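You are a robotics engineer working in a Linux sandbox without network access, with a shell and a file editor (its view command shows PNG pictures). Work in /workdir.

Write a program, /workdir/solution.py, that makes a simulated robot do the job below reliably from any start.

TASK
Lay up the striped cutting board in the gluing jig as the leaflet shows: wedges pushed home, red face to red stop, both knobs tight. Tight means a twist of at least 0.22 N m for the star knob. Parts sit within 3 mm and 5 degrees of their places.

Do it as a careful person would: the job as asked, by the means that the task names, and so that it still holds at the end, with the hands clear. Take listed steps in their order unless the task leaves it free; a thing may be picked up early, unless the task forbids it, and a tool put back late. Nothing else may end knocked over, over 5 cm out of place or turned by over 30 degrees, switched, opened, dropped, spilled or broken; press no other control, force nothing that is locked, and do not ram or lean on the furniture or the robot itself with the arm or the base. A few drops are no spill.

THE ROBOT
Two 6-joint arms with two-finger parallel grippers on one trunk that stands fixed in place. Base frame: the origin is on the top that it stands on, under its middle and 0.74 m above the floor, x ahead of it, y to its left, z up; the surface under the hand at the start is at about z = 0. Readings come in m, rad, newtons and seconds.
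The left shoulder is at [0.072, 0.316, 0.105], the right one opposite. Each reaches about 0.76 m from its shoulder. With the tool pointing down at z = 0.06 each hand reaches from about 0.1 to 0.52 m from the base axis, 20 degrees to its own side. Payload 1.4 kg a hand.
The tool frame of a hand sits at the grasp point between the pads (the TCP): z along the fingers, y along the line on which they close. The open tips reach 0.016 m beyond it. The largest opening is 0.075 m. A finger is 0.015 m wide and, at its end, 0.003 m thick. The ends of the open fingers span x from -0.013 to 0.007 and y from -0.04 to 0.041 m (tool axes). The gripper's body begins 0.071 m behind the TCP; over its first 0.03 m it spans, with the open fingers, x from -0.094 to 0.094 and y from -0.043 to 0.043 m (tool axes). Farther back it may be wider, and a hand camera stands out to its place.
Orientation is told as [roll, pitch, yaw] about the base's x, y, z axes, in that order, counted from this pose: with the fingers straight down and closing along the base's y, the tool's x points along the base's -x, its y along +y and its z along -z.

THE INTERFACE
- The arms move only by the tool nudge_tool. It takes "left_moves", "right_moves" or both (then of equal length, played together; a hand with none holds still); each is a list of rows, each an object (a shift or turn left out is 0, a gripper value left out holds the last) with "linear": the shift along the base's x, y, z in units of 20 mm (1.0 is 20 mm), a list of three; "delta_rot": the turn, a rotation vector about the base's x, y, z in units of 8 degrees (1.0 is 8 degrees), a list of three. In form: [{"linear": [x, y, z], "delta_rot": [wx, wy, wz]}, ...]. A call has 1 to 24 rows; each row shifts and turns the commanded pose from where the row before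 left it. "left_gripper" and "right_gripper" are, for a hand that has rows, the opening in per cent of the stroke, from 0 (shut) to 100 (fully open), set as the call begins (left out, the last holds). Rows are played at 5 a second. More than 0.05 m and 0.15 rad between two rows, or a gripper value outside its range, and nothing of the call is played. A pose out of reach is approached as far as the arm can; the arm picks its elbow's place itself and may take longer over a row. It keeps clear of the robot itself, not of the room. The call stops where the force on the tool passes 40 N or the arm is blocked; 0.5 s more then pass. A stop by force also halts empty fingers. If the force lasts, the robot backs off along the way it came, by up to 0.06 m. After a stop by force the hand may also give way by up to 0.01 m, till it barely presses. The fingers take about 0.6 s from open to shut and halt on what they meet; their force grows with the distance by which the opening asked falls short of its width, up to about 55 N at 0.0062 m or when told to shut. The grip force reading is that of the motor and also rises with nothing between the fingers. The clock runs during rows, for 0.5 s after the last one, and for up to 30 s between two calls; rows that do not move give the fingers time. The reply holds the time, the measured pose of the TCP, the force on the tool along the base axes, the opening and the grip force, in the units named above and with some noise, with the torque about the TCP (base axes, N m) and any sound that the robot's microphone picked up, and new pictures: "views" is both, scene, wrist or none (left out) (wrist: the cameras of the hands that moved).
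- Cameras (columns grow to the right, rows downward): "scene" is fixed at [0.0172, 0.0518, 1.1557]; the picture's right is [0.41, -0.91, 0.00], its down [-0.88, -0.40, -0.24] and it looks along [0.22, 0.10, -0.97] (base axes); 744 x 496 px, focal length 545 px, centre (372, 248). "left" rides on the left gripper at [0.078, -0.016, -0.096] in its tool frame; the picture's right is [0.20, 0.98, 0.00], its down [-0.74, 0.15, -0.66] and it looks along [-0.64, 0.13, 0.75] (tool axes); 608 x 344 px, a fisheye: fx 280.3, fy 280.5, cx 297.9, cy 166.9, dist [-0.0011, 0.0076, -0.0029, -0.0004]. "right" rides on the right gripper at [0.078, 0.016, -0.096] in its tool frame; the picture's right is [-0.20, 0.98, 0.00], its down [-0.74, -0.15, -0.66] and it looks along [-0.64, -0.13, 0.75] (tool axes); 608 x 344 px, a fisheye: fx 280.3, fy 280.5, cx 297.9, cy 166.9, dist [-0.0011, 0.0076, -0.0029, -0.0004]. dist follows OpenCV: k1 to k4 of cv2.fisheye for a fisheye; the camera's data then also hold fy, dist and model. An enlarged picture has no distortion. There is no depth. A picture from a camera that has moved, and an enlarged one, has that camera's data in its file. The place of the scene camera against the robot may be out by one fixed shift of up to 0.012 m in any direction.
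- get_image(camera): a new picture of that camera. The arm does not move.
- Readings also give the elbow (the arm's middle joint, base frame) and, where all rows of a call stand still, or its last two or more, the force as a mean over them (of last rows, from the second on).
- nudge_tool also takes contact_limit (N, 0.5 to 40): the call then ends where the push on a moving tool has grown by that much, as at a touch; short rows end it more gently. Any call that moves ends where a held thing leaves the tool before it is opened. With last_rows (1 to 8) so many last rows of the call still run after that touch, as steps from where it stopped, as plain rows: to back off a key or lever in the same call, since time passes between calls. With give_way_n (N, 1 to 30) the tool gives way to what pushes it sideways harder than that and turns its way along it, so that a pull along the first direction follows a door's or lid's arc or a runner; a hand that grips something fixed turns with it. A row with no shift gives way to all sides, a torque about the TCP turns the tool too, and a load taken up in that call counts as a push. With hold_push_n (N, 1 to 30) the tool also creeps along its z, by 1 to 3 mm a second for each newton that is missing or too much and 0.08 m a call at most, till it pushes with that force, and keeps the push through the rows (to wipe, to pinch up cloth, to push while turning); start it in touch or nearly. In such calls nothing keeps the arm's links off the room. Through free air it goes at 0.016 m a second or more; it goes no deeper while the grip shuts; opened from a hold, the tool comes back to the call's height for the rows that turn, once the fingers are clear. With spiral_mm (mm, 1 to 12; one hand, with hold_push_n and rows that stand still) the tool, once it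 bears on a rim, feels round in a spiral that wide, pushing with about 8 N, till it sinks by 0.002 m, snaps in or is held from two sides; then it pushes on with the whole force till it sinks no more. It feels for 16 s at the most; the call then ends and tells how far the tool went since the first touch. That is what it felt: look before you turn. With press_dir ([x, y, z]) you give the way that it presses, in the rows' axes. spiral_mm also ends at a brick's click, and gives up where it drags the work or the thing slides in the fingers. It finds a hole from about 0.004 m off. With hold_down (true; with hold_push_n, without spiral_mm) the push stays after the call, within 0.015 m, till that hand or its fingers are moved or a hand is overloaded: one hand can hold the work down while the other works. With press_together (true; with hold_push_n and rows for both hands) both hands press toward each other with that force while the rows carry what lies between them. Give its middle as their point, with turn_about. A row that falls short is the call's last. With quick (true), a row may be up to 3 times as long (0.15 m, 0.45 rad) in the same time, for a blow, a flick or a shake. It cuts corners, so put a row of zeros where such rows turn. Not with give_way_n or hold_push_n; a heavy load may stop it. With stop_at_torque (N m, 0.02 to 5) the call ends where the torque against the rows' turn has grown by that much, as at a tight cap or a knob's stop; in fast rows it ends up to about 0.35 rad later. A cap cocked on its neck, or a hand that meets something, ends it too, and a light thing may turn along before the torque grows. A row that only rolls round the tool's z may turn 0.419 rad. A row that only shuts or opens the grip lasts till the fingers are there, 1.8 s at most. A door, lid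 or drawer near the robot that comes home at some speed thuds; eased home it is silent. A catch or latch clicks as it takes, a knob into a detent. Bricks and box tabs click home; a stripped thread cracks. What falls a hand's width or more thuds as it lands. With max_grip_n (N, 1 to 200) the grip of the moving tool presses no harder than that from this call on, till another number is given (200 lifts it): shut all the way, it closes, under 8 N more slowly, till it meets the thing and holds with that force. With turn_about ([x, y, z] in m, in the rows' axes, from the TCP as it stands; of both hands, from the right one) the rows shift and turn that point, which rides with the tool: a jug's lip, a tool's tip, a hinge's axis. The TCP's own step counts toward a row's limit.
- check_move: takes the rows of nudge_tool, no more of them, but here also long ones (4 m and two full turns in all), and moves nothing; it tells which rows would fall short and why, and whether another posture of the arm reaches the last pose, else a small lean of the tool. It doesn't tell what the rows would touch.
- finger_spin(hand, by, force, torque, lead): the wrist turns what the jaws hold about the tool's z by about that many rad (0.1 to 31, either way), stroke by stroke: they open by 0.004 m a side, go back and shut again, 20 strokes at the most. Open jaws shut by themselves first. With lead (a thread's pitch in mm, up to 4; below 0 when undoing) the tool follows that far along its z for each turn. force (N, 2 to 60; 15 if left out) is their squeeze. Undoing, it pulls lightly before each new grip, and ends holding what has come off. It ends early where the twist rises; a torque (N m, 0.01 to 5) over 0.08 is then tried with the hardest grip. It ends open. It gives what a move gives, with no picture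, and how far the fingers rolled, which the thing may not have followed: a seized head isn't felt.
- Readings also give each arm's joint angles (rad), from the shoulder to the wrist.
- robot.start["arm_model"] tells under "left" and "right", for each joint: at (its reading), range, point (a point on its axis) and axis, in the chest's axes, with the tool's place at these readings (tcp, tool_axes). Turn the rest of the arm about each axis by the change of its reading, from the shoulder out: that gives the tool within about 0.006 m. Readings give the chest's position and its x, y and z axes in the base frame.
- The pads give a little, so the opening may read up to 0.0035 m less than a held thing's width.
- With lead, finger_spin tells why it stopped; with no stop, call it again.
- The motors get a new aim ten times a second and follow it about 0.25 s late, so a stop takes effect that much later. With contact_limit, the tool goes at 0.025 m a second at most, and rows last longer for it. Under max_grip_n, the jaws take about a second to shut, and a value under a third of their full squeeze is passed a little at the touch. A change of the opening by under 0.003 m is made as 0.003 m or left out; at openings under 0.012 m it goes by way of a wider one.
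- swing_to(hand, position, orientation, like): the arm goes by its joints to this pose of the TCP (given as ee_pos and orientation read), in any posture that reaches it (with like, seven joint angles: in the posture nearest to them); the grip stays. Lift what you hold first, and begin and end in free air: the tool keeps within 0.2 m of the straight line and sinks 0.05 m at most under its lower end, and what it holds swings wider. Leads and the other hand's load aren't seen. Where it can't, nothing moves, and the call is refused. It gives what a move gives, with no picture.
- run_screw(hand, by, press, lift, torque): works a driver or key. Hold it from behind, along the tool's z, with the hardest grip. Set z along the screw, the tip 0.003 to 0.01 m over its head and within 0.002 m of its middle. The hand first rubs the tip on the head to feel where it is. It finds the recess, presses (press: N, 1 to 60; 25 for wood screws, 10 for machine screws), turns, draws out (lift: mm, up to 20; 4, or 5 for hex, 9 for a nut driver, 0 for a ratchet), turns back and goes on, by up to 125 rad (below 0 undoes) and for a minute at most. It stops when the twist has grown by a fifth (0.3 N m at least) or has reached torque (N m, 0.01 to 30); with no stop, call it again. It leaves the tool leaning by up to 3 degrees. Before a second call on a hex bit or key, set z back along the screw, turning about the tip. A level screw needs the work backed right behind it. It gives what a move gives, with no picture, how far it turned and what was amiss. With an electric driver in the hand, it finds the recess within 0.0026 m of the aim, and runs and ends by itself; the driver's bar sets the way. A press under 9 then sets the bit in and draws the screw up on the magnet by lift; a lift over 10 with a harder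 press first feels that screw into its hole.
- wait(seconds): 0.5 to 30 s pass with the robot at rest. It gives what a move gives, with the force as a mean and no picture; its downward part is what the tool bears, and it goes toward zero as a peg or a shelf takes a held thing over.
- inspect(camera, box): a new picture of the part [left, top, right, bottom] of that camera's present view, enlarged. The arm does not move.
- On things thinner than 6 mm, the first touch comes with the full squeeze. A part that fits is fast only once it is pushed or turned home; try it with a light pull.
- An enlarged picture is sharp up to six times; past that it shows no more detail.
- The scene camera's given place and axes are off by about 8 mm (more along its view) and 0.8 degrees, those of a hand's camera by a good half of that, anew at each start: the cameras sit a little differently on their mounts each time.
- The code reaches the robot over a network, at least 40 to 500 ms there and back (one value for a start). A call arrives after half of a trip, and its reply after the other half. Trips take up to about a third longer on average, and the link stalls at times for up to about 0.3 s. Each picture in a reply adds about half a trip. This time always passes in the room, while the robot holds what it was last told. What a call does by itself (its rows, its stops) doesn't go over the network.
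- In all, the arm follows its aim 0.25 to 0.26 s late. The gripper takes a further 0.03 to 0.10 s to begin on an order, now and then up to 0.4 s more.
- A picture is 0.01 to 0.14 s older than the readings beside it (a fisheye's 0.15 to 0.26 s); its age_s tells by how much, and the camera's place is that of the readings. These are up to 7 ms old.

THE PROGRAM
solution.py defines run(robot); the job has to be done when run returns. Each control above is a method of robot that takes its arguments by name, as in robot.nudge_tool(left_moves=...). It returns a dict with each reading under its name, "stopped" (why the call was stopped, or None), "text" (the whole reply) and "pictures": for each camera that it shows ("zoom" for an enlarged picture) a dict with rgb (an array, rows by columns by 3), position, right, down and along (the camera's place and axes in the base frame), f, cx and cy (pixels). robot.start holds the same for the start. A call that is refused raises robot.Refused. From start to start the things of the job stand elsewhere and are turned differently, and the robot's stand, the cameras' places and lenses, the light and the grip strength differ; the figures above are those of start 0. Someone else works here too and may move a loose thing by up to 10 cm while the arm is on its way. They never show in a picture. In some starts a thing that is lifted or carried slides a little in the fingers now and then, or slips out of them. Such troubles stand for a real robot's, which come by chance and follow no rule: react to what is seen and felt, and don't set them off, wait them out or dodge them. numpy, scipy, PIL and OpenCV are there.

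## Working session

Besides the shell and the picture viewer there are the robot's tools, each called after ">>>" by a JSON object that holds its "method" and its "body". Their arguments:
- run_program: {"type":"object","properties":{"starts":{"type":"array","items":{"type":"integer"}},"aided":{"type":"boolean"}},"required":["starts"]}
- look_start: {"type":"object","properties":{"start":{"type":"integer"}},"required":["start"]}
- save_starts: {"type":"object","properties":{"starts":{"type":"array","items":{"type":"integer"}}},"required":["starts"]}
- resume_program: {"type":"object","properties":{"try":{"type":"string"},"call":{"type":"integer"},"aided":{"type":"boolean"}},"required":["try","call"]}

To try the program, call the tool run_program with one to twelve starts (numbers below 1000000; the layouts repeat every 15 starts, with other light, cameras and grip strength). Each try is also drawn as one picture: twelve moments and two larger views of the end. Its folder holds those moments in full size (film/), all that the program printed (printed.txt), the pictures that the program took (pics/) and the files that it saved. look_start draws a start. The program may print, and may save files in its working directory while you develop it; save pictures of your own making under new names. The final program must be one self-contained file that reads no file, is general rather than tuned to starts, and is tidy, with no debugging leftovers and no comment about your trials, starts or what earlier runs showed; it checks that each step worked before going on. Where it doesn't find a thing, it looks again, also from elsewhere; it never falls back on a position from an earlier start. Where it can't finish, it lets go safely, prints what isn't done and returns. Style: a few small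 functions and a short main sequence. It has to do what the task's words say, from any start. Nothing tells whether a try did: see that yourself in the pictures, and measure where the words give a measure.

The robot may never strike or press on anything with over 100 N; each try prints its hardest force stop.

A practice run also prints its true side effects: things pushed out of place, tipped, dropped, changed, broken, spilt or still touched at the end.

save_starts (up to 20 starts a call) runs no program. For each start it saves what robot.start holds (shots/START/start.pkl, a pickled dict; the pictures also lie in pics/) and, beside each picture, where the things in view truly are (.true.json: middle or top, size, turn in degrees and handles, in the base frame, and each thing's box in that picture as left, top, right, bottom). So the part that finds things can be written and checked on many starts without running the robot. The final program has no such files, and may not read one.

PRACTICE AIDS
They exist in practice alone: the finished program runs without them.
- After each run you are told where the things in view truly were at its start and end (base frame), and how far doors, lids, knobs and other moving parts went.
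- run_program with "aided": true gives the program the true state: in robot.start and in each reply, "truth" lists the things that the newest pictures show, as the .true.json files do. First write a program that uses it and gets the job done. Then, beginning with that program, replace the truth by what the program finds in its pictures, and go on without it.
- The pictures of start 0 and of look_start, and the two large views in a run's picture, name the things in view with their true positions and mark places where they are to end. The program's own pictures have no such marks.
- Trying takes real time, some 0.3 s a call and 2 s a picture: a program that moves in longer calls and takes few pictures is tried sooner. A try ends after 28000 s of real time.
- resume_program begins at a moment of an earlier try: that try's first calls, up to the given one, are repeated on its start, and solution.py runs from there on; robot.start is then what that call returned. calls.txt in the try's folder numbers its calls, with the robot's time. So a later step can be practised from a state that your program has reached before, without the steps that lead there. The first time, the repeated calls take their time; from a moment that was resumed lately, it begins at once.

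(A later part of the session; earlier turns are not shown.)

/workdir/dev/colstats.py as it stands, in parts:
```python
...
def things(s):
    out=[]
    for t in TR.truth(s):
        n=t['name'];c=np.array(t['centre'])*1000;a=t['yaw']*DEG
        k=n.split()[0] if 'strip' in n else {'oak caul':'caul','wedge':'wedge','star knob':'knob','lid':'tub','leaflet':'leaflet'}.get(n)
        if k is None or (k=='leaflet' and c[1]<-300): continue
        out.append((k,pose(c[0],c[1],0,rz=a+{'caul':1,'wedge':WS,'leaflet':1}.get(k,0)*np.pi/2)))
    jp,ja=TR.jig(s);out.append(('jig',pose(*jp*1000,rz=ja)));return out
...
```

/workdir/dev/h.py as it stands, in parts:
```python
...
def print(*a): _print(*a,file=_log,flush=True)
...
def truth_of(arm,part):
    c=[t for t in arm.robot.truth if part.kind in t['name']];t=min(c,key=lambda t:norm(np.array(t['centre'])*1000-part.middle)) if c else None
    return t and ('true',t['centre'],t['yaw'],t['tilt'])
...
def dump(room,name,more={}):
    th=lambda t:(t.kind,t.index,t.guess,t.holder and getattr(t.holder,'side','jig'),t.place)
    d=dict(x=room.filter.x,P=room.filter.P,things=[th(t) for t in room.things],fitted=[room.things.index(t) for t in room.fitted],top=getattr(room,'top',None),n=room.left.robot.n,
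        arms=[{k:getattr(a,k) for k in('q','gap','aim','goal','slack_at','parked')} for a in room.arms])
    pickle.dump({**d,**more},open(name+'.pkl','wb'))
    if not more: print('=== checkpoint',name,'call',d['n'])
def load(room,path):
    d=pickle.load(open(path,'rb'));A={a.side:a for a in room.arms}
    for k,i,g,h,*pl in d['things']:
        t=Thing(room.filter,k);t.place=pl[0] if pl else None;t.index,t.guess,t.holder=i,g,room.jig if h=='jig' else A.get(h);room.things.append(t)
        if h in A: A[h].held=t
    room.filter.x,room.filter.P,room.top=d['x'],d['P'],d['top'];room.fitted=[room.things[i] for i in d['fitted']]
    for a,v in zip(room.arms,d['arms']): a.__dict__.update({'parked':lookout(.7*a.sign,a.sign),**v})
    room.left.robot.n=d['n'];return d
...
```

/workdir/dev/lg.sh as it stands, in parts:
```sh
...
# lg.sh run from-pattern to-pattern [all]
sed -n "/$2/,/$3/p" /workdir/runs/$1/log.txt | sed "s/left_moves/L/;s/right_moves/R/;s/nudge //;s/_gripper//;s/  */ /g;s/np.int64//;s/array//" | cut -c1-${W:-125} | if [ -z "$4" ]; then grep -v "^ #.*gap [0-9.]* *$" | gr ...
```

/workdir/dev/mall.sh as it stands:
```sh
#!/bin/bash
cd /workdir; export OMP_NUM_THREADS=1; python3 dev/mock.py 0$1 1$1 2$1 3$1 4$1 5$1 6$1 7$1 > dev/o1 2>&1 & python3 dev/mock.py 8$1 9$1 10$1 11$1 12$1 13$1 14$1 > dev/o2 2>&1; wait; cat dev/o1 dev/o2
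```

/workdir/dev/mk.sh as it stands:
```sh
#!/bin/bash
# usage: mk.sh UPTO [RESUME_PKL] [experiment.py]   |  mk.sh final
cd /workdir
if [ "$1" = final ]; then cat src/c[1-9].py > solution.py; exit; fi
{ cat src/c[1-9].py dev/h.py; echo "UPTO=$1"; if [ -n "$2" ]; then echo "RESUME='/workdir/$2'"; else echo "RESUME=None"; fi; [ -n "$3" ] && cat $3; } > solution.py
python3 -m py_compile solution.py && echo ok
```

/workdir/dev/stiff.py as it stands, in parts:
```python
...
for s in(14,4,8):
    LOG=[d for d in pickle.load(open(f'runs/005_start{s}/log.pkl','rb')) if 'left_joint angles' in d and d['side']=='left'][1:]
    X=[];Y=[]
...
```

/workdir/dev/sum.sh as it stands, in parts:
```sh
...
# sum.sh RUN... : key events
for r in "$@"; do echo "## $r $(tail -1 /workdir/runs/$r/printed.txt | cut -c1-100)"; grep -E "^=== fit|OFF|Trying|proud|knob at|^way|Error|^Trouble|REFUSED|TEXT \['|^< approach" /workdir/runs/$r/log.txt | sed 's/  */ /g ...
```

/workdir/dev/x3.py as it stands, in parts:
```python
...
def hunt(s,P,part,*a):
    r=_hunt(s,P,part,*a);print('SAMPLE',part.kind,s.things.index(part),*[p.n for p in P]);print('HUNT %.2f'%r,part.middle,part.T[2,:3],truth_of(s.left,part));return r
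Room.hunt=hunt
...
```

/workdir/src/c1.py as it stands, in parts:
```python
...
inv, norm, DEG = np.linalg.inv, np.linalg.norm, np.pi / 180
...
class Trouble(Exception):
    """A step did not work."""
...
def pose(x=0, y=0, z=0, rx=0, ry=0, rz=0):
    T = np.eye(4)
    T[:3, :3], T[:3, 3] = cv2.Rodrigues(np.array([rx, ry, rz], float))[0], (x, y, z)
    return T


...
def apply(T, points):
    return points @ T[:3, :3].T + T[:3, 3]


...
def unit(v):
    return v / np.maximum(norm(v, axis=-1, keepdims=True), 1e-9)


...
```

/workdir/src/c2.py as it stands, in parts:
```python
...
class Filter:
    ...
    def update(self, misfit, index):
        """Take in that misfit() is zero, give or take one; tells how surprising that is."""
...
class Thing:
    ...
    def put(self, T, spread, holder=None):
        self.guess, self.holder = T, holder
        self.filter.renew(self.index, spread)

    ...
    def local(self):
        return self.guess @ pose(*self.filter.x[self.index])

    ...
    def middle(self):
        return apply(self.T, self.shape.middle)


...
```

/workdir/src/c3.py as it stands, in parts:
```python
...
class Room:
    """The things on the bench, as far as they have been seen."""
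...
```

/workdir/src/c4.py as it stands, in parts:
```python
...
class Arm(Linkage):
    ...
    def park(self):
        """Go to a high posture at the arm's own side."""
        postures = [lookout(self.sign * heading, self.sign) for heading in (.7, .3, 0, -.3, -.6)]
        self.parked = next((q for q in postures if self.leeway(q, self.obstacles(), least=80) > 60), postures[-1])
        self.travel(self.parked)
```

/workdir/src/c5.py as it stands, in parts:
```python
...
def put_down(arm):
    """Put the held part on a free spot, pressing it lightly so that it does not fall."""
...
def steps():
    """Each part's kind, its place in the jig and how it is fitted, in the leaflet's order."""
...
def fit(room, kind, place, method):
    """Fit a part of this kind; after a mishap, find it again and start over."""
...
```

View /workdir/dev/m1.png

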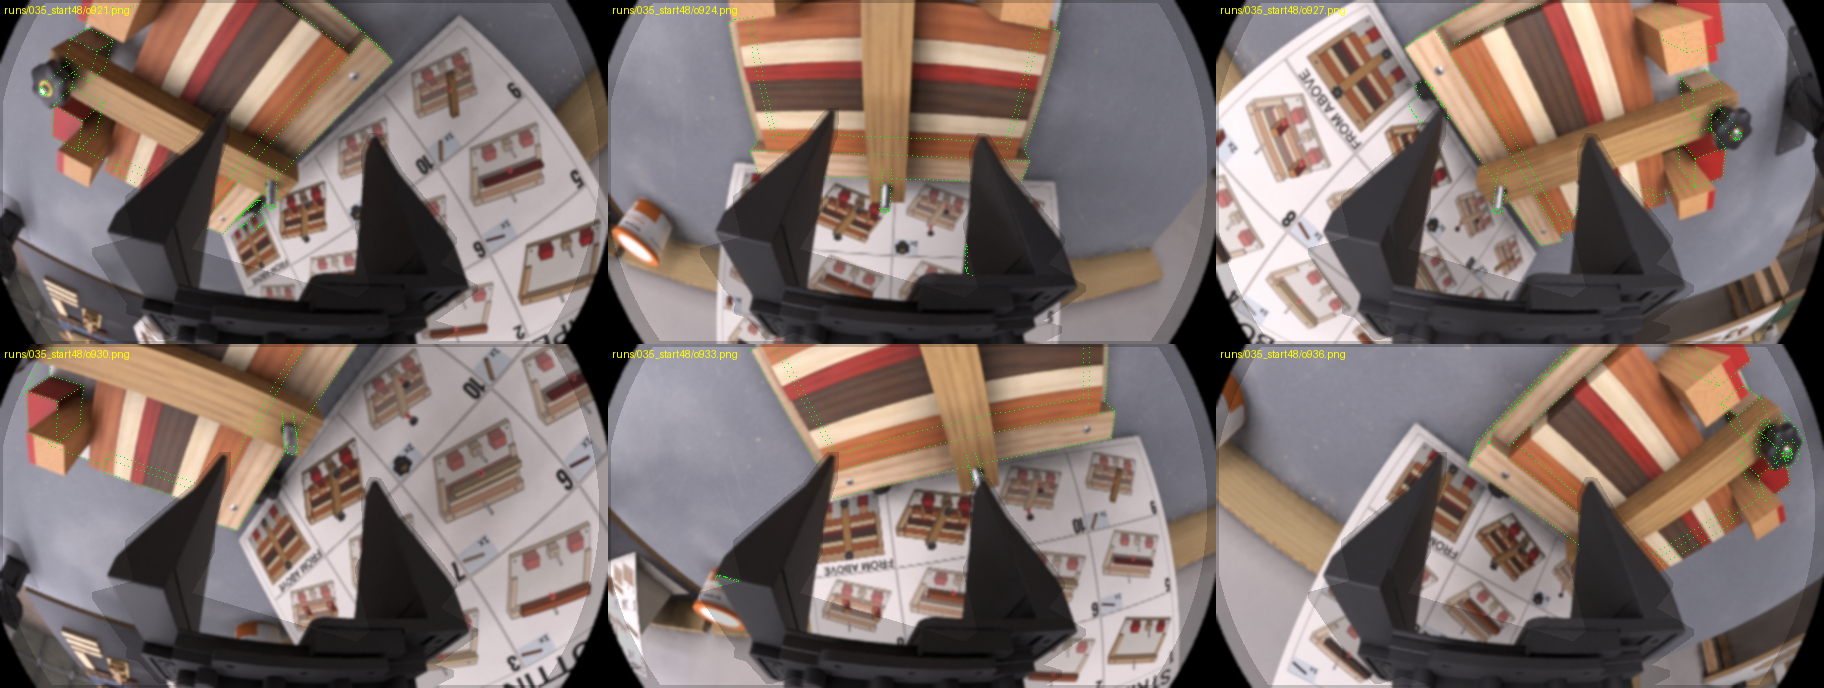

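```bash
cd /workdir; cat > dev/x4.py <<'E'
# full job; on some starts a long part is first laid on its side
PLAN={105:[],108:[],109:[],112:[],113:[3,8],114:[4,8],116:[4,5]}
_hover=hover;DROPS=set()
def hover(arm,P,height):
    k=len(arm.room.fitted)
    if k in DROPS:
        DROPS.discard(k);part=arm.held;m=pose(z=part.shape.middle[2]);print('FORCED TOPPLE',part.kind)
        part.put(part.local@m@pose(rx=np.pi/2)@inv(m),np.zeros(6),arm)
        global check_hold,resting_pose
        ch,rp=check_hold,resting_pose
        def no(*a): raise Trouble('x')
        def rest(arm,seat,righted):
            T=pose(0,0,0,*(45 if part.kind in('maple','padauk') else 30)*DEG*unit(np.cross(seat[:3,2],(0,0,-1))));T[2,3]=-apply(T,part.shape.corners)[:,2].min()+3
            if part.kind=='caul': T=pose(0,0,0,*24*DEG*unit(np.cross(seat[:3,2],(0,0,-1))));T[2,3]=-apply(T,part.shape.corners)[:,2].min()+3
            return T@seat@part.local
        check_hold,resting_pose=no,rest
        try: put_down(arm)
        finally: check_hold,resting_pose=ch,rp
        raise Trouble('forced topple')
    _hover(arm,P,height)
_hunt=Room.hunt
def hunt(s,P,part,*a):
    r=_hunt(s,P,part,*a);print('SAMPLE',part.kind,s.things.index(part),*[p.n for p in P]);print('HUNT %.2f'%r,part.middle,part.T[2,:3],truth_of(s.left,part));return r
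Room.hunt=hunt
def experiment(room):
    if not room.fitted:
        key=lambda s:np.r_[s['left_joint angles'],s['right_joint angles']]
        n=min(PLAN,key=lambda n:norm(key(pickle.load(open(f'/workdir/shots/{n}/start.pkl','rb')))-key(room.left.robot.start)));DROPS.update(PLAN[n]);print('DROPS',n,DROPS)
    for kind,place,method in steps()[len(room.fitted):]:
        print('=== fit',kind);fit(room,kind,place,method);dump(room,'c%d'%len(room.fitted))
    for arm in room.arms: arm.park()
E
python3 - <<'E'
import pickle
for n in (105,108,109,112,113,114,116): s=pickle.load(open(f'/workdir/shots/{n}/start.pkl','rb'));print(n,s['left_joint angles'],s['right_joint angles'])
E
dev/mk.sh 11 "" dev/x4.py; export OMP_NUM_THREADS=1; time bash dev/mall.sh | cut -c1-260; ps aux --sort=-%cpu | head -4 | cut -c1-150; df -h /workdir | tail -1
```

```text
105 [-0.901, 0.435, 0.0, 1.395, 1.319, 1.58, -0.881] [0.009, 0.452, 0.0, 1.283, 1.429, 1.56, 0.014]
108 [-0.955, 0.401, 0.0, 1.396, 1.325, 1.583, -0.939] [0.007, 0.454, 0.0, 1.283, 1.424, 1.56, 0.014]
109 [-0.852, 0.073, 0.0, 1.799, 1.281, 1.581, -0.84] [0.007, 0.45, 0.0, 1.285, 1.426, 1.559, 0.014]
112 [-0.894, 0.065, 0.0, 1.799, 1.288, 1.58, -0.881] [0.215, 0.442, 0.0, 1.292, 1.426, 1.56, 0.223]
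113 [0.009, 0.44, 0.0, 1.358, 1.358, 1.559, 0.016] [0.009, 0.452, 0.0, 1.283, 1.426, 1.559, 0.014]
114 [-0.846, 0.075, 0.0, 1.789, 1.29, 1.581, -0.833] [0.007, 0.449, 0.0, 1.285, 1.426, 1.559, 0.014]
116 [0.009, 0.438, 0.0, 1.332, 1.381, 1.56, 0.014] [0.009, 0.452, 0.0, 1.283, 1.426, 1.56, 0.014]
ok
0 18s rows 2477 chL0 maL0 waL0 paL0 maL28(-3,-19,0) {200} maL1 chL0 weR27(0,0,0) {200} weL1 weR28(1,0,15) {200} weL1 caL0 knR26(0,0,0) {200} knL3 (0, 60, -60) knR27(0,0,0) {200} knL3 (0, 60, -60)
1 15s rows 2323 chL0 maL0 waR27(22,0,0) {200} waL0 paL6(22,0,-21) maL0 chL0 weL4(-1,-9,10) weR30(-5,-32,0) {200} weL2 caL6(-58,-9,10) knL0 (0, 60, -60) knR26(0,0,0) {200} knL3 (-10, 60, -60)
2 10s rows 2189 chL0 maL0 waL2 paL0 maL4(20,-9,-10) chL2 weL26(1,0,15) {200} weL1 weR28(-1,-9,0) {200} weL1 caR27(0,0,0) {200} caL1 knL0 (0, 60, -60) knL4(-5,-32,0) (0, 60, -60)
3 14s rows 2316 chL0 maL2 waL0 paL0 maL7(22,0,21) chL0 weL7(-1,-9,21) weL27(1,0,15) {200} weL1 caR27(0,0,0) {200} caL2 knR27(0,0,0) {200} knL3 (0, 60, -60) knR27(0,0,0) {200} knL3 (0, 60, -60)
4 11s rows 2056 chL0 maL4 waL1 paL0 maL21(20,-9,-31) chL0 weR26(0,0,0) {200} weL2 weR29(3,0,31) {200} weL3 caL0 knL0 (0, 60, -60) knL1 (0, 60, -60)
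5 9s rows 2122 chL0 maL0 waL0 paL0 maL4(20,-9,-10) chL0 weL1 weR28(1,0,15) {200} weL2 caR26(0,0,0) {200} caL1 knL1 (0, 60, -60) knL13(-5,-31,-10) (0, 60, -60)
6 9s rows 1828 chL0 maL0 waL0 paL2 maL0 chL4(20,-9,-10) weL0 weL28(0,-7,-7) {200} weL1 caL0 knL1 (0, 60, -60) knL4(-5,-32,0) (0, 60, -60)
7 22s rows 2163 chL5(23,9,-10) maL0 waL0 paL0 maL41(-80,-31,-10) {200} maL2 chL32(-53,-19,-10) {200} chL1 weL27(0,0,0) {200} weL1 weL29(-5,-32,0) {200} weL0 caL1 knL1 (0, 60, -60) knL3 (-10, 60, -60)
8 14s rows 2200 chL0 maL0 waL0 paL0 maL22(20,-9,-31) chL1 weL24(0,0,0) weL26(1,0,15) {200} weL1 caL0 knR27(0,0,0) {200} knL3 (0, 60, -60) knR30(-5,-32,0) {200} knL2 (0, 60, -60)
9 12s rows 2228 chL0 maL0 waL2 paL0 maL29(-5,-32,0) {200} maL0 chL0 weL25(0,0,0) {200} weL1 weR26(0,0,0) {200} weL1 caR27(0,0,0) {200} caL1 knL0 (0, 60, -60) knL4(-5,-32,0) (0, 60, -60)
10 9s rows 2099 chL0 maL0 waL1 paL0 maL1 chL0 weL1 weR26(0,0,0) {200} weL1 caL2 knL0 (0, 60, -60) knR26(0,0,0) {200} knL2 (0, 60, -60)
11 21s rows 2309 chL0 maL0 waL1 paL0 maL41(16,-31,-21) {200} maL0 chL0 weL25(0,0,0) {200} weL1 weR35(0,-40,-40) {200} weL1 caL5(-57,0,10) knL0 (0, 60, -60) knR28(1,9,0) {200} knL3 (0, 60, -60)
12 12s rows 2237 chL0 maL0 waR26(22,0,0) {200} waL2 paL0 maL1 chL0 weR27(0,0,0) {200} weL1 weR29(-3,-19,0) {200} weL2 caL0 knL0 (0, 60, -60) knL0 (0, 60, -60)
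13 9s rows 1932 chL0 maL3 waL0 paL0 maL7(22,0,21) chL0 weL7(-1,-9,21) weR26(0,0,0) {200} weL2 caL0 knL0 (0, 60, -60) knL13(-5,-31,10) (0, 60, -60)
14 8s rows 1901 chL0 maL2 waL3 paL0 maL0 chL0 weL0 weR30(0,-17,0) {200} weL0 caL2 knL0 (0, 60, -60) knL4(-5,-32,0) (0, 60, -60)
USER       PID %CPU %MEM    VSZ   RSS TTY      STAT START   TIME COMMAND
root      4802  0.3  0.0      0     0 ?        I    Dec30   1:44 [kdamond.0]
root         1  0.2  0.3  66040 14120 ?        S<Ll Dec30   3:17 /process_api --firecracker-init --addr 0.0.0.0:2024 --max-ws-buffer-size 32768 --bloc
/dev/vda        252G  5.9G   76G   8% /
real	1m48.806s
user	3m13.305s
sys	0m0.133s
```

>>> {"method": "run_program", "body": {"starts": [105,108,109,112,113,114,116], "aided": true}}

```text
start 105: the program ran to its end; ended at 1998 s after 892 calls; force stops 0; side effects: none; picture: runs/036_start105/film.png
truly, at the start (base frame, m): cherry strip middle [0.308, 0.511, 0.015], turned -74.0 degrees; maple strip middle [0.231, -0.075, 0.015], turned 96.0 degrees; walnut strip middle [0.142, 0.052, 0.015], turned -89.0 degrees; padauk strip middle [0.232, 0.544, 0.015], turned -91.0 degrees; maple strip middle [0.521, 0.519, 0.015], turned 179.0 degrees; cherry strip middle [0.188, 0.405, 0.015], turned 88.0 degrees; wedge middle [0.453, -0.183, 0.033], turned -151.0 degrees; wedge middle [0.409, -0.042, 0.033], turned 90.0 degrees; oak caul middle [0.334, -0.06, 0.013], turned 0.0 degrees; star knob middle [0.387, -0.244, 0.012], turned 105.0 degrees; star knob middle [0.495, -0.294, 0.012], turned -11.0 degrees; lid middle [0.637, -0.26, 0.088], turned -90.0 degrees; hand cleaner tub middle [0.637, -0.26, 0.045], turned -90.0 degrees
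truly, at the end (base frame, m): cherry strip middle [0.421, 0.229, 0.033], turned 90.0 degrees; maple strip middle [0.398, 0.23, 0.033], turned 90.0 degrees; walnut strip middle [0.374, 0.229, 0.033], turned -90.0 degrees; padauk strip middle [0.352, 0.229, 0.033], turned 90.0 degrees; maple strip middle [0.336, 0.231, 0.033], turned 90.0 degrees; cherry strip middle [0.313, 0.231, 0.033], turned -90.0 degrees; wedge middle [0.28, 0.307, 0.06], turned -90.0 degrees; wedge middle [0.28, 0.153, 0.06], turned -90.0 degrees; oak caul middle [0.347, 0.229, 0.061], turned 90.0 degrees; star knob middle [0.247, 0.23, 0.084], turned 43.0 degrees; star knob middle [0.449, 0.23, 0.088], turned -122.0 degrees; narrow rail middle [0.172, -0.691, 0.01], turned -89.0 degrees; wide rail middle [0.172, -0.774, 0.01], turned -91.0 degrees; narrow rail middle [0.172, -0.862, 0.01], turned -88.0 degrees
fitted 11 calls 892 cpu 115

start 108: the program ran to its end; ended at 3630 s after 1475 calls; force stops 0; side effects: none; picture: runs/036_start108/film.png
truly, at the start (base frame, m): cherry strip middle [0.366, 0.569, 0.015], turned -85.0 degrees; maple strip middle [0.324, -0.085, 0.015], turned -92.0 degrees; walnut strip middle [0.155, 0.004, 0.015], turned 71.0 degrees; padauk strip middle [0.192, 0.489, 0.015], turned -127.0 degrees; maple strip middle [0.522, 0.585, 0.015], turned 123.0 degrees; cherry strip middle [0.304, 0.515, 0.015], turned -92.0 degrees; wedge middle [0.418, 0.021, 0.033], turned -4.0 degrees; wedge middle [0.511, -0.052, 0.033], turned 155.0 degrees; oak caul middle [0.369, -0.194, 0.013], turned -180.0 degrees; star knob middle [0.521, -0.175, 0.012], turned 66.0 degrees; star knob middle [0.482, -0.244, 0.012], turned -155.0 degrees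; lid middle [0.637, -0.26, 0.088], turned -90.0 degrees; hand cleaner tub middle [0.637, -0.26, 0.045], turned -90.0 degrees
truly, at the end (base frame, m): cherry strip middle [0.313, 0.231, 0.033], turned 90.0 degrees; maple strip middle [0.398, 0.231, 0.033], turned -90.0 degrees; walnut strip middle [0.374, 0.231, 0.033], turned 90.0 degrees; padauk strip middle [0.352, 0.229, 0.033], turned 90.0 degrees; maple strip middle [0.336, 0.231, 0.033], turned 90.0 degrees; cherry strip middle [0.421, 0.229, 0.033], turned 90.0 degrees; wedge middle [0.28, 0.307, 0.059], turned -90.0 degrees; wedge middle [0.28, 0.151, 0.059], turned -90.0 degrees; oak caul middle [0.347, 0.229, 0.061], turned 90.0 degrees; star knob middle [0.449, 0.23, 0.088], turned 150.0 degrees; star knob middle [0.247, 0.23, 0.084], turned -148.0 degrees; narrow rail middle [0.172, -0.691, 0.01], turned -89.0 degrees; wide rail middle [0.172, -0.774, 0.01], turned -91.0 degrees; narrow rail middle [0.172, -0.862, 0.01], turned -88.0 degrees
fitted 11 calls 1475 cpu 692

start 109: the program ran to its end; ended at 2841 s after 1298 calls; force stops 0; side effects: none; picture: runs/036_start109/film.png
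truly, at the start (base frame, m): cherry strip middle [0.367, 0.565, 0.015], turned -92.0 degrees; maple strip middle [0.192, 0.163, 0.015], turned -79.0 degrees; walnut strip middle [0.296, -0.09, 0.015], turned -82.0 degrees; padauk strip middle [0.16, 0.568, 0.015], turned -94.0 degrees; maple strip middle [0.529, 0.513, 0.015], turned 48.0 degrees; cherry strip middle [0.303, 0.519, 0.015], turned -90.0 degrees; wedge middle [0.347, -0.252, 0.033], turned 149.0 degrees; wedge middle [0.53, -0.106, 0.033], turned 88.0 degrees; oak caul middle [0.372, -0.067, 0.013], turned 2.0 degrees; star knob middle [0.126, -0.005, 0.012], turned -83.0 degrees; star knob middle [0.184, -0.159, 0.012], turned -136.0 degrees; lid middle [0.637, -0.26, 0.088], turned -90.0 degrees; hand cleaner tub middle [0.637, -0.26, 0.045], turned -90.0 degrees
truly, at the end (base frame, m): cherry strip middle [0.313, 0.231, 0.033], turned 90.0 degrees; maple strip middle [0.398, 0.231, 0.033], turned -90.0 degrees; walnut strip middle [0.374, 0.231, 0.033], turned -90.0 degrees; padauk strip middle [0.352, 0.231, 0.033], turned 90.0 degrees; maple strip middle [0.336, 0.231, 0.033], turned 90.0 degrees; cherry strip middle [0.421, 0.231, 0.033], turned 90.0 degrees; wedge middle [0.28, 0.308, 0.06], turned -90.0 degrees; wedge middle [0.28, 0.152, 0.06], turned -90.0 degrees; oak caul middle [0.347, 0.229, 0.061], turned 90.0 degrees; star knob middle [0.247, 0.23, 0.084], turned -49.0 degrees; star knob middle [0.449, 0.23, 0.087], turned -156.0 degrees; leaflet middle [0.603, 0.18, 0.133], turned -95.0 degrees; narrow rail middle [0.172, -0.691, 0.01], turned -89.0 degrees; wide rail middle [0.172, -0.774, 0.01], turned -91.0 degrees; narrow rail middle [0.172, -0.862, 0.01], turned -88.0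 degrees
FAIL Trouble('the knob does not get into its place')
fitted 10 calls 1298 cpu 458

start 112: the program ran to its end; ended at 1882 s after 662 calls; force stops 0; side effects: none; picture: runs/036_start112/film.png
truly, at the start (base frame, m): cherry strip middle [0.639, 0.394, 0.015], turned -127.0 degrees; maple strip middle [0.213, 0.264, 0.015], turned 47.0 degrees; walnut strip middle [0.157, 0.017, 0.015], turned -130.0 degrees; padauk strip middle [0.28, 0.482, 0.015], turned -163.0 degrees; maple strip middle [0.702, 0.338, 0.015], turned -134.0 degrees; cherry strip middle [0.556, 0.568, 0.015], turned 143.0 degrees; wedge middle [0.042, 0.142, 0.033], turned -28.0 degrees; wedge middle [0.4, -0.093, 0.033], turned -116.0 degrees; oak caul middle [0.24, -0.056, 0.013], turned -45.0 degrees; star knob middle [0.042, -0.149, 0.012], turned 29.0 degrees; star knob middle [0.229, -0.174, 0.012], turned -33.0 degrees; lid middle [0.267, -0.351, 0.088], turned -135.0 degrees; hand cleaner tub middle [0.267, -0.351, 0.045], turned -135.0 degrees; leaflet middle [0.627, 0.035, 0.133], turned -135.0 degrees
truly, at the end (base frame, m): cherry strip middle [0.639, 0.394, 0.015], turned -127.0 degrees; maple strip middle [0.213, 0.264, 0.015], turned 47.0 degrees; walnut strip middle [0.157, 0.017, 0.015], turned -130.0 degrees; padauk strip middle [0.28, 0.482, 0.015], turned -163.0 degrees; maple strip middle [0.702, 0.338, 0.015], turned -134.0 degrees; cherry strip middle [0.461, 0.148, 0.033], turned -135.0 degrees; wedge middle [0.042, 0.142, 0.033], turned -28.0 degrees; wedge middle [0.4, -0.093, 0.033], turned -116.0 degrees; oak caul middle [0.24, -0.056, 0.013], turned -45.0 degrees; star knob middle [0.042, -0.149, 0.012], turned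 29.0 degrees; star knob middle [0.229, -0.174, 0.012], turned -33.0 degrees; lid middle [0.267, -0.351, 0.088], turned -135.0 degrees; leaflet middle [0.627, 0.035, 0.133], turned -135.0 degrees; hand cleaner tub middle [0.267, -0.351, 0.045], turned -135.0 degrees
FAIL Trouble('the maple does not get into its place')
fitted 1 calls 662 cpu 646

start 113: the program ran to its end; ended at 2865 s after 1161 calls; force stops 0; side effects: none; picture: runs/036_start113/film.png
truly, at the start (base frame, m): cherry strip middle [0.378, 0.58, 0.015], turned -63.0 degrees; walnut strip middle [0.282, -0.069, 0.015], turned -100.0 degrees; padauk strip middle [0.218, 0.558, 0.015], turned -101.0 degrees; maple strip middle [0.502, 0.677, 0.015], turned -88.0 degrees; cherry strip middle [0.079, 0.539, 0.015], turned -119.0 degrees; wedge middle [0.459, 0.056, 0.033], turned 29.0 degrees; wedge middle [0.488, 0.252, 0.033], turned -163.0 degrees; oak caul middle [0.367, -0.046, 0.013], turned 4.0 degrees; star knob middle [0.571, -0.042, 0.012], turned 89.0 degrees; star knob middle [0.503, -0.154, 0.012], turned -81.0 degrees; leaflet middle [0.621, 0.28, 0.133], turned -90.0 degrees; lid middle [0.637, -0.21, 0.088], turned -90.0 degrees; hand cleaner tub middle [0.637, -0.21, 0.045], turned -90.0 degrees; leaflet middle [0.586, -0.67, 0.133], turned -90.0 degrees; narrow rail middle [0.172, -0.641, 0.01], turned -89.0 degrees
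truly, at the end (base frame, m): cherry strip middle [0.378, 0.58, 0.015], turned -63.0 degrees; maple strip middle [0.398, 0.279, 0.033], turned -90.0 degrees; walnut strip middle [0.374, 0.281, 0.033], turned -90.0 degrees; padauk strip middle [0.265, 0.592, 0.007], turned -89.0 degrees; maple strip middle [0.502, 0.677, 0.015], turned -88.0 degrees; cherry strip middle [0.421, 0.279, 0.033], turned 90.0 degrees; wedge middle [0.459, 0.056, 0.033], turned 29.0 degrees; wedge middle [0.488, 0.252, 0.033], turned -163.0 degrees; oak caul middle [0.367, -0.046, 0.013], turned 4.0 degrees; star knob middle [0.571, -0.042, 0.012], turned 89.0 degrees; narrow rail middle [0.172, -0.641, 0.01], turned -89.0 degrees; wide rail middle [0.172, -0.724, 0.01], turned -91.0 degrees; narrow rail middle [0.172, -0.812, 0.01], turned -88.0 degrees; leaflet middle [0.621, 0.28, 0.133], turned -90.0 degrees
FAIL Trouble('the padauk does not get into its place')
fitted 3 calls 1160 cpu 704

start 114: the program ran to its end; ended at 3154 s after 1216 calls; force stops 0; side effects: none; picture: runs/036_start114/film.png
truly, at the start (base frame, m): cherry strip middle [0.364, 0.556, 0.015], turned -89.0 degrees; maple strip middle [0.156, 0.153, 0.015], turned 109.0 degrees; walnut strip middle [0.281, -0.095, 0.015], turned -101.0 degrees; padauk strip middle [0.121, 0.574, 0.015], turned 128.0 degrees; maple strip middle [0.551, 0.597, 0.015], turned 55.0 degrees; cherry strip middle [0.278, 0.524, 0.015], turned -96.0 degrees; wedge middle [0.444, -0.186, 0.033], turned 169.0 degrees; wedge middle [0.36, 0.041, 0.033], turned 57.0 degrees; oak caul middle [0.369, -0.188, 0.013], turned -173.0 degrees; star knob middle [0.168, 0.001, 0.012], turned -90.0 degrees;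 star knob middle [0.451, -0.093, 0.012], turned -64.0 degrees; lid middle [0.637, -0.26, 0.088], turned -90.0 degrees; hand cleaner tub middle [0.637, -0.26, 0.045], turned -90.0 degrees
truly, at the end (base frame, m): cherry strip middle [0.364, 0.556, 0.015], turned -89.0 degrees; maple strip middle [0.398, 0.231, 0.033], turned 90.0 degrees; walnut strip middle [0.374, 0.231, 0.033], turned -90.0 degrees; padauk strip middle [0.352, 0.23, 0.033], turned -90.0 degrees; maple strip middle [0.28, 0.561, 0.009], turned 95.0 degrees; cherry strip middle [0.421, 0.231, 0.033], turned 90.0 degrees; wedge middle [0.444, -0.186, 0.033], turned 169.0 degrees; wedge middle [0.36, 0.041, 0.033], turned 57.0 degrees; oak caul middle [0.369, -0.188, 0.013], turned -173.0 degrees; star knob middle [0.168, 0.001, 0.012], turned -90.0 degrees; star knob middle [0.451, -0.093, 0.012], turned -64.0 degrees; narrow rail middle [0.172, -0.691, 0.01], turned -89.0 degrees; wide rail middle [0.172, -0.774, 0.01], turned -91.0 degrees; leaflet middle [0.622, 0.234, 0.133], turned -91.0 degrees; narrow rail middle [0.172, -0.862, 0.01], turned -88.0 degrees
FAIL Trouble('the maple does not get into its place')
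fitted 4 calls 1216 cpu 750

start 116: the program ran to its end; ended at 3153 s after 1249 calls; force stops 0; side effects: none; picture: runs/036_start116/film.png
truly, at the start (base frame, m): cherry strip middle [0.411, 0.54, 0.015], turned -91.0 degrees; maple strip middle [0.239, -0.071, 0.015], turned -87.0 degrees; walnut strip middle [0.299, -0.086, 0.015], turned -86.0 degrees; padauk strip middle [0.233, 0.578, 0.015], turned -86.0 degrees; maple strip middle [0.615, 0.539, 0.015], turned -108.0 degrees; cherry strip middle [0.314, 0.593, 0.015], turned 102.0 degrees; wedge middle [0.623, -0.075, 0.033], turned 33.0 degrees; oak caul middle [0.413, -0.107, 0.013], turned -23.0 degrees; star knob middle [0.552, -0.17, 0.012], turned -179.0 degrees; star knob middle [0.131, -0.093, 0.012], turned -112.0 degrees; leaflet middle [0.605, 0.188, 0.133], turned -84.0 degrees; lid middle [0.637, -0.26, 0.088], turned -90.0 degrees; hand cleaner tub middle [0.637, -0.26, 0.045], turned -90.0 degrees
truly, at the end (base frame, m): cherry strip middle [0.421, 0.23, 0.033], turned 90.0 degrees; maple strip middle [0.398, 0.23, 0.033], turned -90.0 degrees; walnut strip middle [0.374, 0.23, 0.033], turned -90.0 degrees; padauk strip middle [0.352, 0.23, 0.033], turned 90.0 degrees; maple strip middle [0.296, 0.528, 0.009], turned 95.0 degrees; cherry strip middle [0.344, 0.512, 0.015], turned 102.0 degrees; wedge middle [0.18, 0.104, 0.033], turned 57.0 degrees; oak caul middle [0.413, -0.107, 0.013], turned -23.0 degrees; star knob middle [0.552, -0.17, 0.012], turned -179.0 degrees; star knob middle [0.131, -0.093, 0.012], turned -112.0 degrees; narrow rail middle [0.172, -0.691, 0.01], turned -89.0 degrees; wide rail middle [0.172, -0.774, 0.01], turned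 -91.0 degrees; narrow rail middle [0.172, -0.862, 0.01], turned -88.0 degrees; leaflet middle [0.605, 0.188, 0.133], turned -84.0 degrees
FAIL Trouble('the maple does not get into its place')
fitted 4 calls 1249 cpu 828
```

```bash
cd /workdir; for n in 105 108 109; do echo "## $n"; grep -E "^=== fit|Trying|FORCED|HUNT|^< approach|^way|knob at|OFF knob" runs/036_start$n/log.txt | sed 's/  */ /g;s/< approach cpu//;s/array//;s/np.int64//;s/np.float64//' | cut -c1-130; done
```

```text
## 105
=== fit cherry
 1.3 ('cost 0.5', 'left', ([22., 0., 27., 0., 0., 0.]), (56))
=== fit maple
 1.2 ('cost 0.1', 'left', ([22., 0., 27., 0., 0., 0.]), (46))
=== fit walnut
 1.1 ('cost 0.1', 'left', ([22., 0., 27., 0., 0., 0.]), (58))
=== fit padauk
 1.0 ('cost 0.2', 'left', ([22., 0., 27., 0., 0., 0.]), (42))
=== fit maple
 1.3 ('cost 8.8', 'left', ([20.26, -3.69, 26.13, 21.95, -9.88, -1.92]), (46))
=== fit cherry
 1.6 ('cost 0.2', 'left', ([22., 0., 27., 0., 0., 0.]), (56))
=== fit wedge
 1.1 ('cost 26.7', 'right', ([ 0., 0., 60., 0., 0., 0.]), (58))
 1.2 ('cost 1.4', 'left', ([ -1.74, 0. , 59.85, 0. , -10. , 0. ]), (58))
=== fit wedge
 1.2 ('cost 27.6', 'right', ([ 1.74, -0. , 59.85, 15.69, -0. , 179.33]), (58))
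HUNT 0.86 [237.18 -8.66 34.61] [-0. -0. 1.] ('true', [0.244, -0.01, 0.033], 165.0, 0)
 0.7 ('cost 0.4', 'left', ([ 0., 0., 60., 0., 0., 0.]), (58))
=== fit caul
 0.8 ('cost 0.3', 'left', ([-57., 0., 23., 0., 0., 0.]), (60))
Trying again: the caul has caught on something.
HUNT 0.87 [342.32 442.81 11.54] [-0. 0. -1.] ('true', [0.348, 0.442, 0.013], 92.0, 0)
 0.8 ('cost 0.2', 'left', ([-57., 0., 23., 0., 0., 0.]), (60))
=== fit knob
 0.9 ('cost 26.2', 'right', ([ 0., 0., 24., 0., 0., 0.]), (65.2))
 1.0 ('cost 2.5', 'left', ([ -3.42, 0. , 23.4 , 0. , -20. , 0. ]), (65.2))
knob at 0 [-1.31 0.15 -4.69 0. 0.01 -0. ]
way (0, 60, -60)
 OFF knob [ 0.24 -0.02 -0.42 -0.01 0.13 5.39] ('true', [0.247, 0.23, 0.084], 43.0, 0)
=== fit knob
 0.9 ('cost 26.6', 'right', ([ 0., 0., 24., 0., 0., 0.]), (65.2))
 1.1 ('cost 3.6', 'left', ([ 0. , 1.91, 23.82, -11. , -0. , 0. ]), (55.2))
Trying again: the knob is not in the hand as it should be.
HUNT 0.83 [376.74 -76.62 9.14] [0.01 0.03 1. ] ('true', [0.381, -0.078, 0.012], 108.0, 0)
 0.9 ('cost 0.8', 'left', ([ 0., 0., 24., 0., 0., 0.]), (65.2))
knob at 0 [-0.46 -0.43 0.11 0. -0.01 -0.01]
knob at circ [-0.32 0.12 -2.15 0. 0. -0. ]
knob at 1 [-0.57 0.1 -0.48 0.01 -0. 0. ]
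knob at circ [ 0.86 0.62 -5.98 0. 0.01 0. ]
way (0, 60, -60)
 OFF knob [ 0.41 0.02 2.88 -0.06 0.32 8.11] ('true', [0.449, 0.23, 0.088], -122.0, 0)
## 108
=== fit cherry
 1.0 ('cost 0.3', 'left', ([22., 0., 27., 0., 0., 0.]), (56))
=== fit maple
 2.2 ('cost 6.2', 'left', ([20.26, -1.88, 26.67, 10.97, -9.97, -0.96]), (36))
=== fit walnut
 0.9 ('cost 0.3', 'left', ([22., 0., 27., 0., 0., 0.]), (58))
=== fit padauk
 0.9 ('cost 0.0', 'left', ([22., 0., 27., 0., 0., 0.]), (42))
=== fit maple
 3.5 ('cost 18.6', 'left', ([ 22. , 5.3 , 25.48, -32. , -0. , 0. ]), (46))
Trying again: the maple lies 3.2 mm and 1.6 degrees off its place.
HUNT 0.83 [332.24 238.04 38.96] [-0.04 0.01 1. ] ('true', [0.336, 0.242, 0.038], -90.0, 3)
 14.3 ('cost 29.2', 'left', ([ 32. , 5.3 , 25.48, -32. , -0. , 0. ]), (46))
Trying again: the fingers have missed the maple.
HUNT 0.82 [331.69 235.5 38.8 ] [ 0.04 -0.03 1. ] ('true', [0.335, 0.24, 0.038], -90.0, 2)
 16.1 ('cost 32.0', 'left', ([ 32. , 5.3 , 25.48, -32. , -0. , 0. ]), (46))
Trying again: the fingers have missed the maple.
HUNT 0.84 [331.16 234.08 39.47] [ 0.04 0.01 -1. ] ('true', [0.335, 0.239, 0.038], -90.0, 2)
 28.2 ('cost 41.1', 'left', ([ 32. , 5.3 , 25.48, -32. , -0. , 0. ]), (46))
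=== fit cherry
 0.6 ('cost 0.4', 'left', ([22., 0., 27., 0., 0., 0.]), (56))
=== fit wedge
 0.9 ('cost 3.0', 'left', ([ 0., 0., 60., 0., 0., 0.]), (58))
=== fit wedge
 1.6 ('cost 10.0', 'left', ([ 0. , -5.3 , 58.48, 32. , -0. , -0. ]), (58))
=== fit caul
 1.4 ('cost 26.5', 'right', ([ 0., 0., 23., 0., 0., 0.]), (60))
 1.1 ('cost 1.4', 'left', ([-58.74, 0. , 22.85, 0. , -10. , 0. ]), (60))
=== fit knob
 0.9 ('cost 26.6', 'right', ([ 0., 0., 24., 0., 0., 0.]), (65.2))
 1.0 ('cost 2.1', 'left', ([ 1.74, 0. , 23.85, 0. , 10. , 0. ]), (65.2))
knob at 0 [ 1.48 0.07 -1.78 0. -0.01 -0.01]
knob at circ [ 0.19 0.61 -1.81 0.01 0. -0.01]
knob at 1 [ 0.87 0.24 -5.91 0.01 -0.01 -0.01]
way (0, 60, -60)
 OFF knob [ 0.24 -0.05 -0.05 -0.05 0.13 -5.07] ('true', [0.247, 0.23, 0.084], -148.0, 1)
=== fit knob
 0.8 ('cost 26.9', 'right', ([ 0., 0., 24., 0., 0., 0.]), (65.2))
 1.2 ('cost 4.0', 'left', ([ -5.3 , 0. , 22.48, 0. , -32. , 0. ]), (65.2))
knob at 0 [-0.49 0.04 -4.38 0. -0. 0. ]
way (-10, 60, -60)
 OFF knob [ 0.35 -0.15 3.65 0.06 0.24 -4.4 ] ('true', [0.449, 0.23, 0.088], -135.0, 0)
Trying again: the knob lies 3.7 mm and 0.0 degrees off its place.
HUNT 0.45 [454.86 222.47 85.64] [ 0.43 -0.22 -0.88] ('true', [0.449, 0.23, 0.088], -135.0, 0)
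HUNT 0.42 [435.48 222.72 91.79] [-0.13 -0.97 0.21] ('true', [0.449, 0.23, 0.088], -135.0, 0)
HUNT 0.00 [447.32 229.44 89.6 ] [-0.28 -0.59 -0.75] ('true', [0.449, 0.23, 0.088], -135.0, 0)
HUNT 0.41 [455.1 224.36 94.05] [0.12 0.66 0.74] ('true', [0.449, 0.23, 0.088], -135.0, 0)
HUNT 0.41 [453.91 227.52 91.07] [-0.31 -0.57 0.76] ('true', [0.449, 0.23, 0.088], -135.0, 0)
Trying again: the knob is not to be seen.
HUNT 0.51 [453.03 224.78 88.12] [-0.67 -0.5 -0.54] ('true', [0.449, 0.23, 0.088], -135.0, 0)
HUNT 0.00 [453.47 228.42 92.46] [ 0.76 -0.03 0.64] ('true', [0.449, 0.23, 0.088], -135.0, 0)
HUNT 0.00 [440.94 224.27 96.43] [-0.66 -0.33 -0.68] ('true', [0.449, 0.23, 0.088], -135.0, 0)
HUNT 0.46 [452.56 224.06 91.16] [0.16 0.82 0.55] ('true', [0.449, 0.23, 0.088], -135.0, 0)
HUNT 0.00 [455.54 223.77 86.31] [ 0.35 0.15 -0.92] ('true', [0.449, 0.23, 0.088], -135.0, 0)
Trying again: the knob is not to be seen.
HUNT 0.43 [456.32 225.12 92.06] [0.36 0.68 0.64] ('true', [0.449, 0.23, 0.088], -135.0, 0)
HUNT 0.49 [449.76 233.82 79.95] [ 0.17 -0.96 0.24] ('true', [0.449, 0.23, 0.088], -135.0, 0)
HUNT 0.58 [445.45 228.24 95.91] [-0.28 -0.24 -0.93] ('true', [0.449, 0.23, 0.088], -135.0, 0)
HUNT 0.44 [439.07 224.81 97.56] [-0.6 -0.79 0.12] ('true', [0.449, 0.23, 0.088], -135.0, 0)
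HUNT 0.50 [455.34 225.08 92.64] [-0.68 -0.39 0.62] ('true', [0.449, 0.23, 0.088], -135.0, 0)
Trying again: the knob is not to be seen.
HUNT 0.40 [452.65 229.76 91.78] [0.2 0.65 0.73] ('true', [0.449, 0.23, 0.088], -135.0, 0)
HUNT 0.56 [454.34 227.59 80.04] [-0.8 -0.56 0.2 ] ('true', [0.449, 0.23, 0.088], -135.0, 0)
HUNT 0.71 [450.12 226.54 83.63] [0.51 0.11 0.85] ('true', [0.449, 0.23, 0.088], -135.0, 0)
HUNT 0.47 [457.69 220.73 93.54] [-0.04 -0.62 0.78] ('true', [0.449, 0.23, 0.088], -135.0, 0)
HUNT 0.38 [457.26 226.67 94.78] [ 0.71 -0.08 0.7 ] ('true', [0.449, 0.23, 0.088], -135.0, 0)
Trying again: the knob is not to be seen.
HUNT 0.45 [434.25 222.45 98.85] [-0.7 -0.63 0.33] ('true', [0.449, 0.23, 0.088], -135.0, 0)
HUNT 0.44 [450.64 226.11 89.63] [0.28 0.86 0.43] ('true', [0.449, 0.23, 0.088], -135.0, 0)
HUNT 0.00 [445.11 227.13 99.03] [-0.09 0.04 -0.99] ('true', [0.449, 0.23, 0.088], -135.0, 0)
HUNT 0.51 [456.3 218.78 97.51] [0.36 0.7 0.61] ('true', [0.449, 0.23, 0.088], -135.0, 0)
HUNT 0.41 [453.3 222.5 86.5] [ 0.3 -0.18 -0.94] ('true', [0.449, 0.23, 0.088], -135.0, 0)
Trying again: the knob is not to be seen.
HUNT 0.41 [453.22 229.12 91.8 ] [0.11 0.74 0.67] ('true', [0.449, 0.23, 0.088], -135.0, 0)
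HUNT 0.46 [450.18 220.21 88.95] [ 0.59 0. -0.81] ('true', [0.449, 0.23, 0.088], -135.0, 0)
HUNT 0.00 [440.67 225.01 98.38] [-0.66 -0.33 -0.67] ('true', [0.449, 0.23, 0.088], -135.0, 0)
HUNT 0.44 [450.29 217.7 91.44] [0.34 0.66 0.67] ('true', [0.449, 0.23, 0.088], -135.0, 0)
HUNT 0.45 [450.33 230.37 93.48] [-0.14 0.7 0.7 ] ('true', [0.449, 0.23, 0.088], -135.0, 0)
Trying again: the knob is not to be seen.
HUNT 0.46 [455.7 219.85 92.67] [-0.14 -0.65 0.74] ('true', [0.449, 0.23, 0.088], -135.0, 0)
HUNT 0.75 [446.28 226.23 87.24] [-0. 0.01 1. ] ('true', [0.449, 0.23, 0.088], -135.0, 0)
way (-10, 60, -60)
 OFF knob [ 0.26 -0.06 3.25 -0.07 0.24 -18.63] ('true', [0.449, 0.23, 0.088], 150.0, 0)
## 109
=== fit cherry
 1.1 ('cost 0.4', 'left', ([22., 0., 27., 0., 0., 0.]), (56))
=== fit maple
 2.0 ('cost 4.5', 'left', ([22. , -1.91, 26.82, 11. , -0. , -0. ]), (36))
=== fit walnut
 1.4 ('cost 1.4', 'left', ([ 20.26, 0. , 26.85, 0. , -10. , 0. ]), (58))
=== fit padauk
 0.9 ('cost 0.1', 'left', ([22., 0., 27., 0., 0., 0.]), (42))
=== fit maple
 2.1 ('cost 27.7', 'left', ([ -3.42, 0. , 26.4 , 0. , -20. , 0. ]), (46))
 0.8 ('cost 2.2', 'left', ([23.74, 0. , 26.85, 0. , 10. , 0. ]), (46))
=== fit cherry
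 0.6 ('cost 0.4', 'left', ([22., 0., 27., 0., 0., 0.]), (56))
=== fit wedge
 1.1 ('cost 26.4', 'right', ([ 0. , 0. , 60. , 0. , -0. , 180.01]), (58))
 1.1 ('cost 1.3', 'left', ([ -1.74, 0. , 59.85, 0. , -10. , 0. ]), (58))
=== fit wedge
 0.8 ('cost 28.7', 'right', ([ 3.42, -0. , 59.4 , 31.26, -0. , 177.28]), (58))
 1.0 ('cost 4.0', 'left', ([-1.74, -1.88, 59.67, 10.97, -9.97, -0.96]), (58))
=== fit caul
 1.1 ('cost 0.3', 'left', ([-57., 0., 23., 0., 0., 0.]), (60))
Trying again: the caul has caught on something.
HUNT 0.71 [405.54 488. 11.23] [ 0.01 -0.05 1. ] ('true', [0.406, 0.489, 0.013], 79.0, 0)
 0.8 ('cost 0.3', 'left', ([-57., 0., 23., 0., 0., 0.]), (60))
=== fit knob
 0.9 ('cost 0.0', 'left', ([ 0., 0., 24., 0., 0., 0.]), (65.2))
knob at 0 [-0.42 0.1 -1.58 0.01 0. -0.01]
knob at circ [ 0.09 1.13 -1.66 0. 0. 0. ]
knob at 1 [-0.53 0.23 -1.7 0. -0. -0. ]
knob at circ [-0.53 1.05 -1.74 -0. -0. 0. ]
knob at 2 [-0.85 -1.8 -2.01 0. -0. -0. ]
knob at circ [-0.83 -0.52 -1.85 -0.01 0. -0. ]
knob at 3 [-0.41 1.86 -2.16 -0. -0. -0. ]
knob at circ [ 0.36 1.45 -1.86 0.01 0. -0. ]
knob at 4 [-2.02 -0.26 -1.8 0. -0.01 -0. ]
knob at circ [-1.24 0.18 -1.78 0. 0.01 0. ]
knob at 5 [ 2.33 -0.62 -4.62 -0. -0.01 0. ]
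way (0, 60, -60)
 OFF knob [ 0.05 -0. -0. -0.02 0.05 -18.43] ('true', [0.247, 0.23, 0.084], -49.0, 0)
=== fit knob
 0.7 ('cost 1.3', 'left', ([ -1.74, 0. , 23.85, 0. , -10. , 0. ]), (65.2))
knob at 0 [-0.61 -0.96 -5.8 0. 0. 0.01]
way (-10, 60, -60)
Trying again: the knob is not where it was put.
HUNT 0.43 [440.12 218.75 95.98] [ 0.29 -0.65 0.7 ] ('true', [0.449, 0.23, 0.088], 22.0, 0)
HUNT 0.75 [448.32 230.07 86.02] [ 0.02 -0. 1. ] ('true', [0.449, 0.23, 0.088], 22.0, 0)
way (-10, 60, -60)
Trying again: the knob is not where it was put.
HUNT 0.42 [443.94 240.22 92.6 ] [-0.39 0.63 0.67] ('true', [0.449, 0.23, 0.088], -42.0, 0)
HUNT 0.49 [454.53 227.66 81.69] [-0.82 0.52 0.24] ('true', [0.449, 0.23, 0.088], -42.0, 0)
HUNT 0.72 [451.13 232.31 83.88] [-0.29 0.45 0.84] ('true', [0.449, 0.23, 0.088], -42.0, 0)
HUNT 0.49 [443.39 231.24 103.55] [ 0.07 -0.04 -1. ] ('true', [0.449, 0.23, 0.088], -42.0, 0)
HUNT 0.41 [437.91 231.74 98.05] [0.19 0.79 0.59] ('true', [0.449, 0.23, 0.088], -42.0, 0)
Trying again: the knob is not to be seen.
HUNT 0.40 [447.78 231.92 105.14] [ 0.03 -0.33 -0.95] ('true', [0.449, 0.23, 0.088], -42.0, 0)
HUNT 0.80 [449.46 229.72 85.35] [-0.01 0.01 1. ] ('true', [0.449, 0.23, 0.088], -42.0, 0)
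way (-10, 60, -60)
Trying again: the knob is not where it was put.
HUNT 0.78 [449.51 230.47 85.23] [ 0.01 -0. 1. ] ('true', [0.449, 0.23, 0.088], -100.0, 0)
way (-10, 60, -60)
Trying again: the knob is not where it was put.
HUNT 0.53 [456.16 228.63 82.07] [ 0.81 -0.48 0.34] ('true', [0.449, 0.23, 0.087], -156.0, 0)
HUNT 0.50 [456.77 225.84 80.34] [0.73 0.61 0.31] ('true', [0.449, 0.23, 0.087], -156.0, 0)
HUNT 0.57 [444.07 229.64 96.65] [ 0.61 0.18 -0.77] ('true', [0.449, 0.23, 0.087], -156.0, 0)
HUNT 0.48 [442.47 221.15 93.09] [-0.34 0.64 0.69] ('true', [0.449, 0.23, 0.087], -156.0, 0)
HUNT 0.47 [456.52 228.4 80.41] [-0.79 -0.58 0.21] ('true', [0.449, 0.23, 0.087], -156.0, 0)
Trying again: the knob is not to be seen.
HUNT 0.49 [457.05 228.7 89.31] [-0.54 0.28 0.79] ('true', [0.449, 0.23, 0.087], -156.0, 0)
HUNT 0.38 [442.32 223.66 95.32] [-0.79 -0.53 0.31] ('true', [0.449, 0.23, 0.087], -156.0, 0)
HUNT 0.69 [451.71 226.98 83.05] [-0.18 0.58 0.8 ] ('true', [0.449, 0.23, 0.087], -156.0, 0)
HUNT 0.42 [458.48 228.81 77.89] [-0.9 -0.37 0.21] ('true', [0.449, 0.23, 0.087], -156.0, 0)
HUNT 0.47 [456.77 228.08 80.2 ] [ 0.86 -0.45 0.23] ('true', [0.449, 0.23, 0.087], -156.0, 0)
Trying again: the knob is not to be seen.
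HUNT 0.00 [455.83 226.48 79.86] [-0.35 0.92 0.14] ('true', [0.449, 0.23, 0.087], -156.0, 0)
HUNT 0.52 [456.45 227.05 79.08] [ 0.93 -0.33 0.15] ('true', [0.449, 0.23, 0.087], -156.0, 0)
HUNT 0.59 [447.18 231.44 94.49] [-0.12 0.28 -0.95] ('true', [0.449, 0.23, 0.087], -156.0, 0)
HUNT 0.43 [445.02 237.66 93.07] [-0.36 0.67 0.65] ('true', [0.449, 0.23, 0.087], -156.0, 0)
HUNT 0.40 [457.09 226.87 94.3 ] [-0.26 0.07 -0.96] ('true', [0.449, 0.23, 0.087], -156.0, 0)
Trying again: the knob is not to be seen.
```

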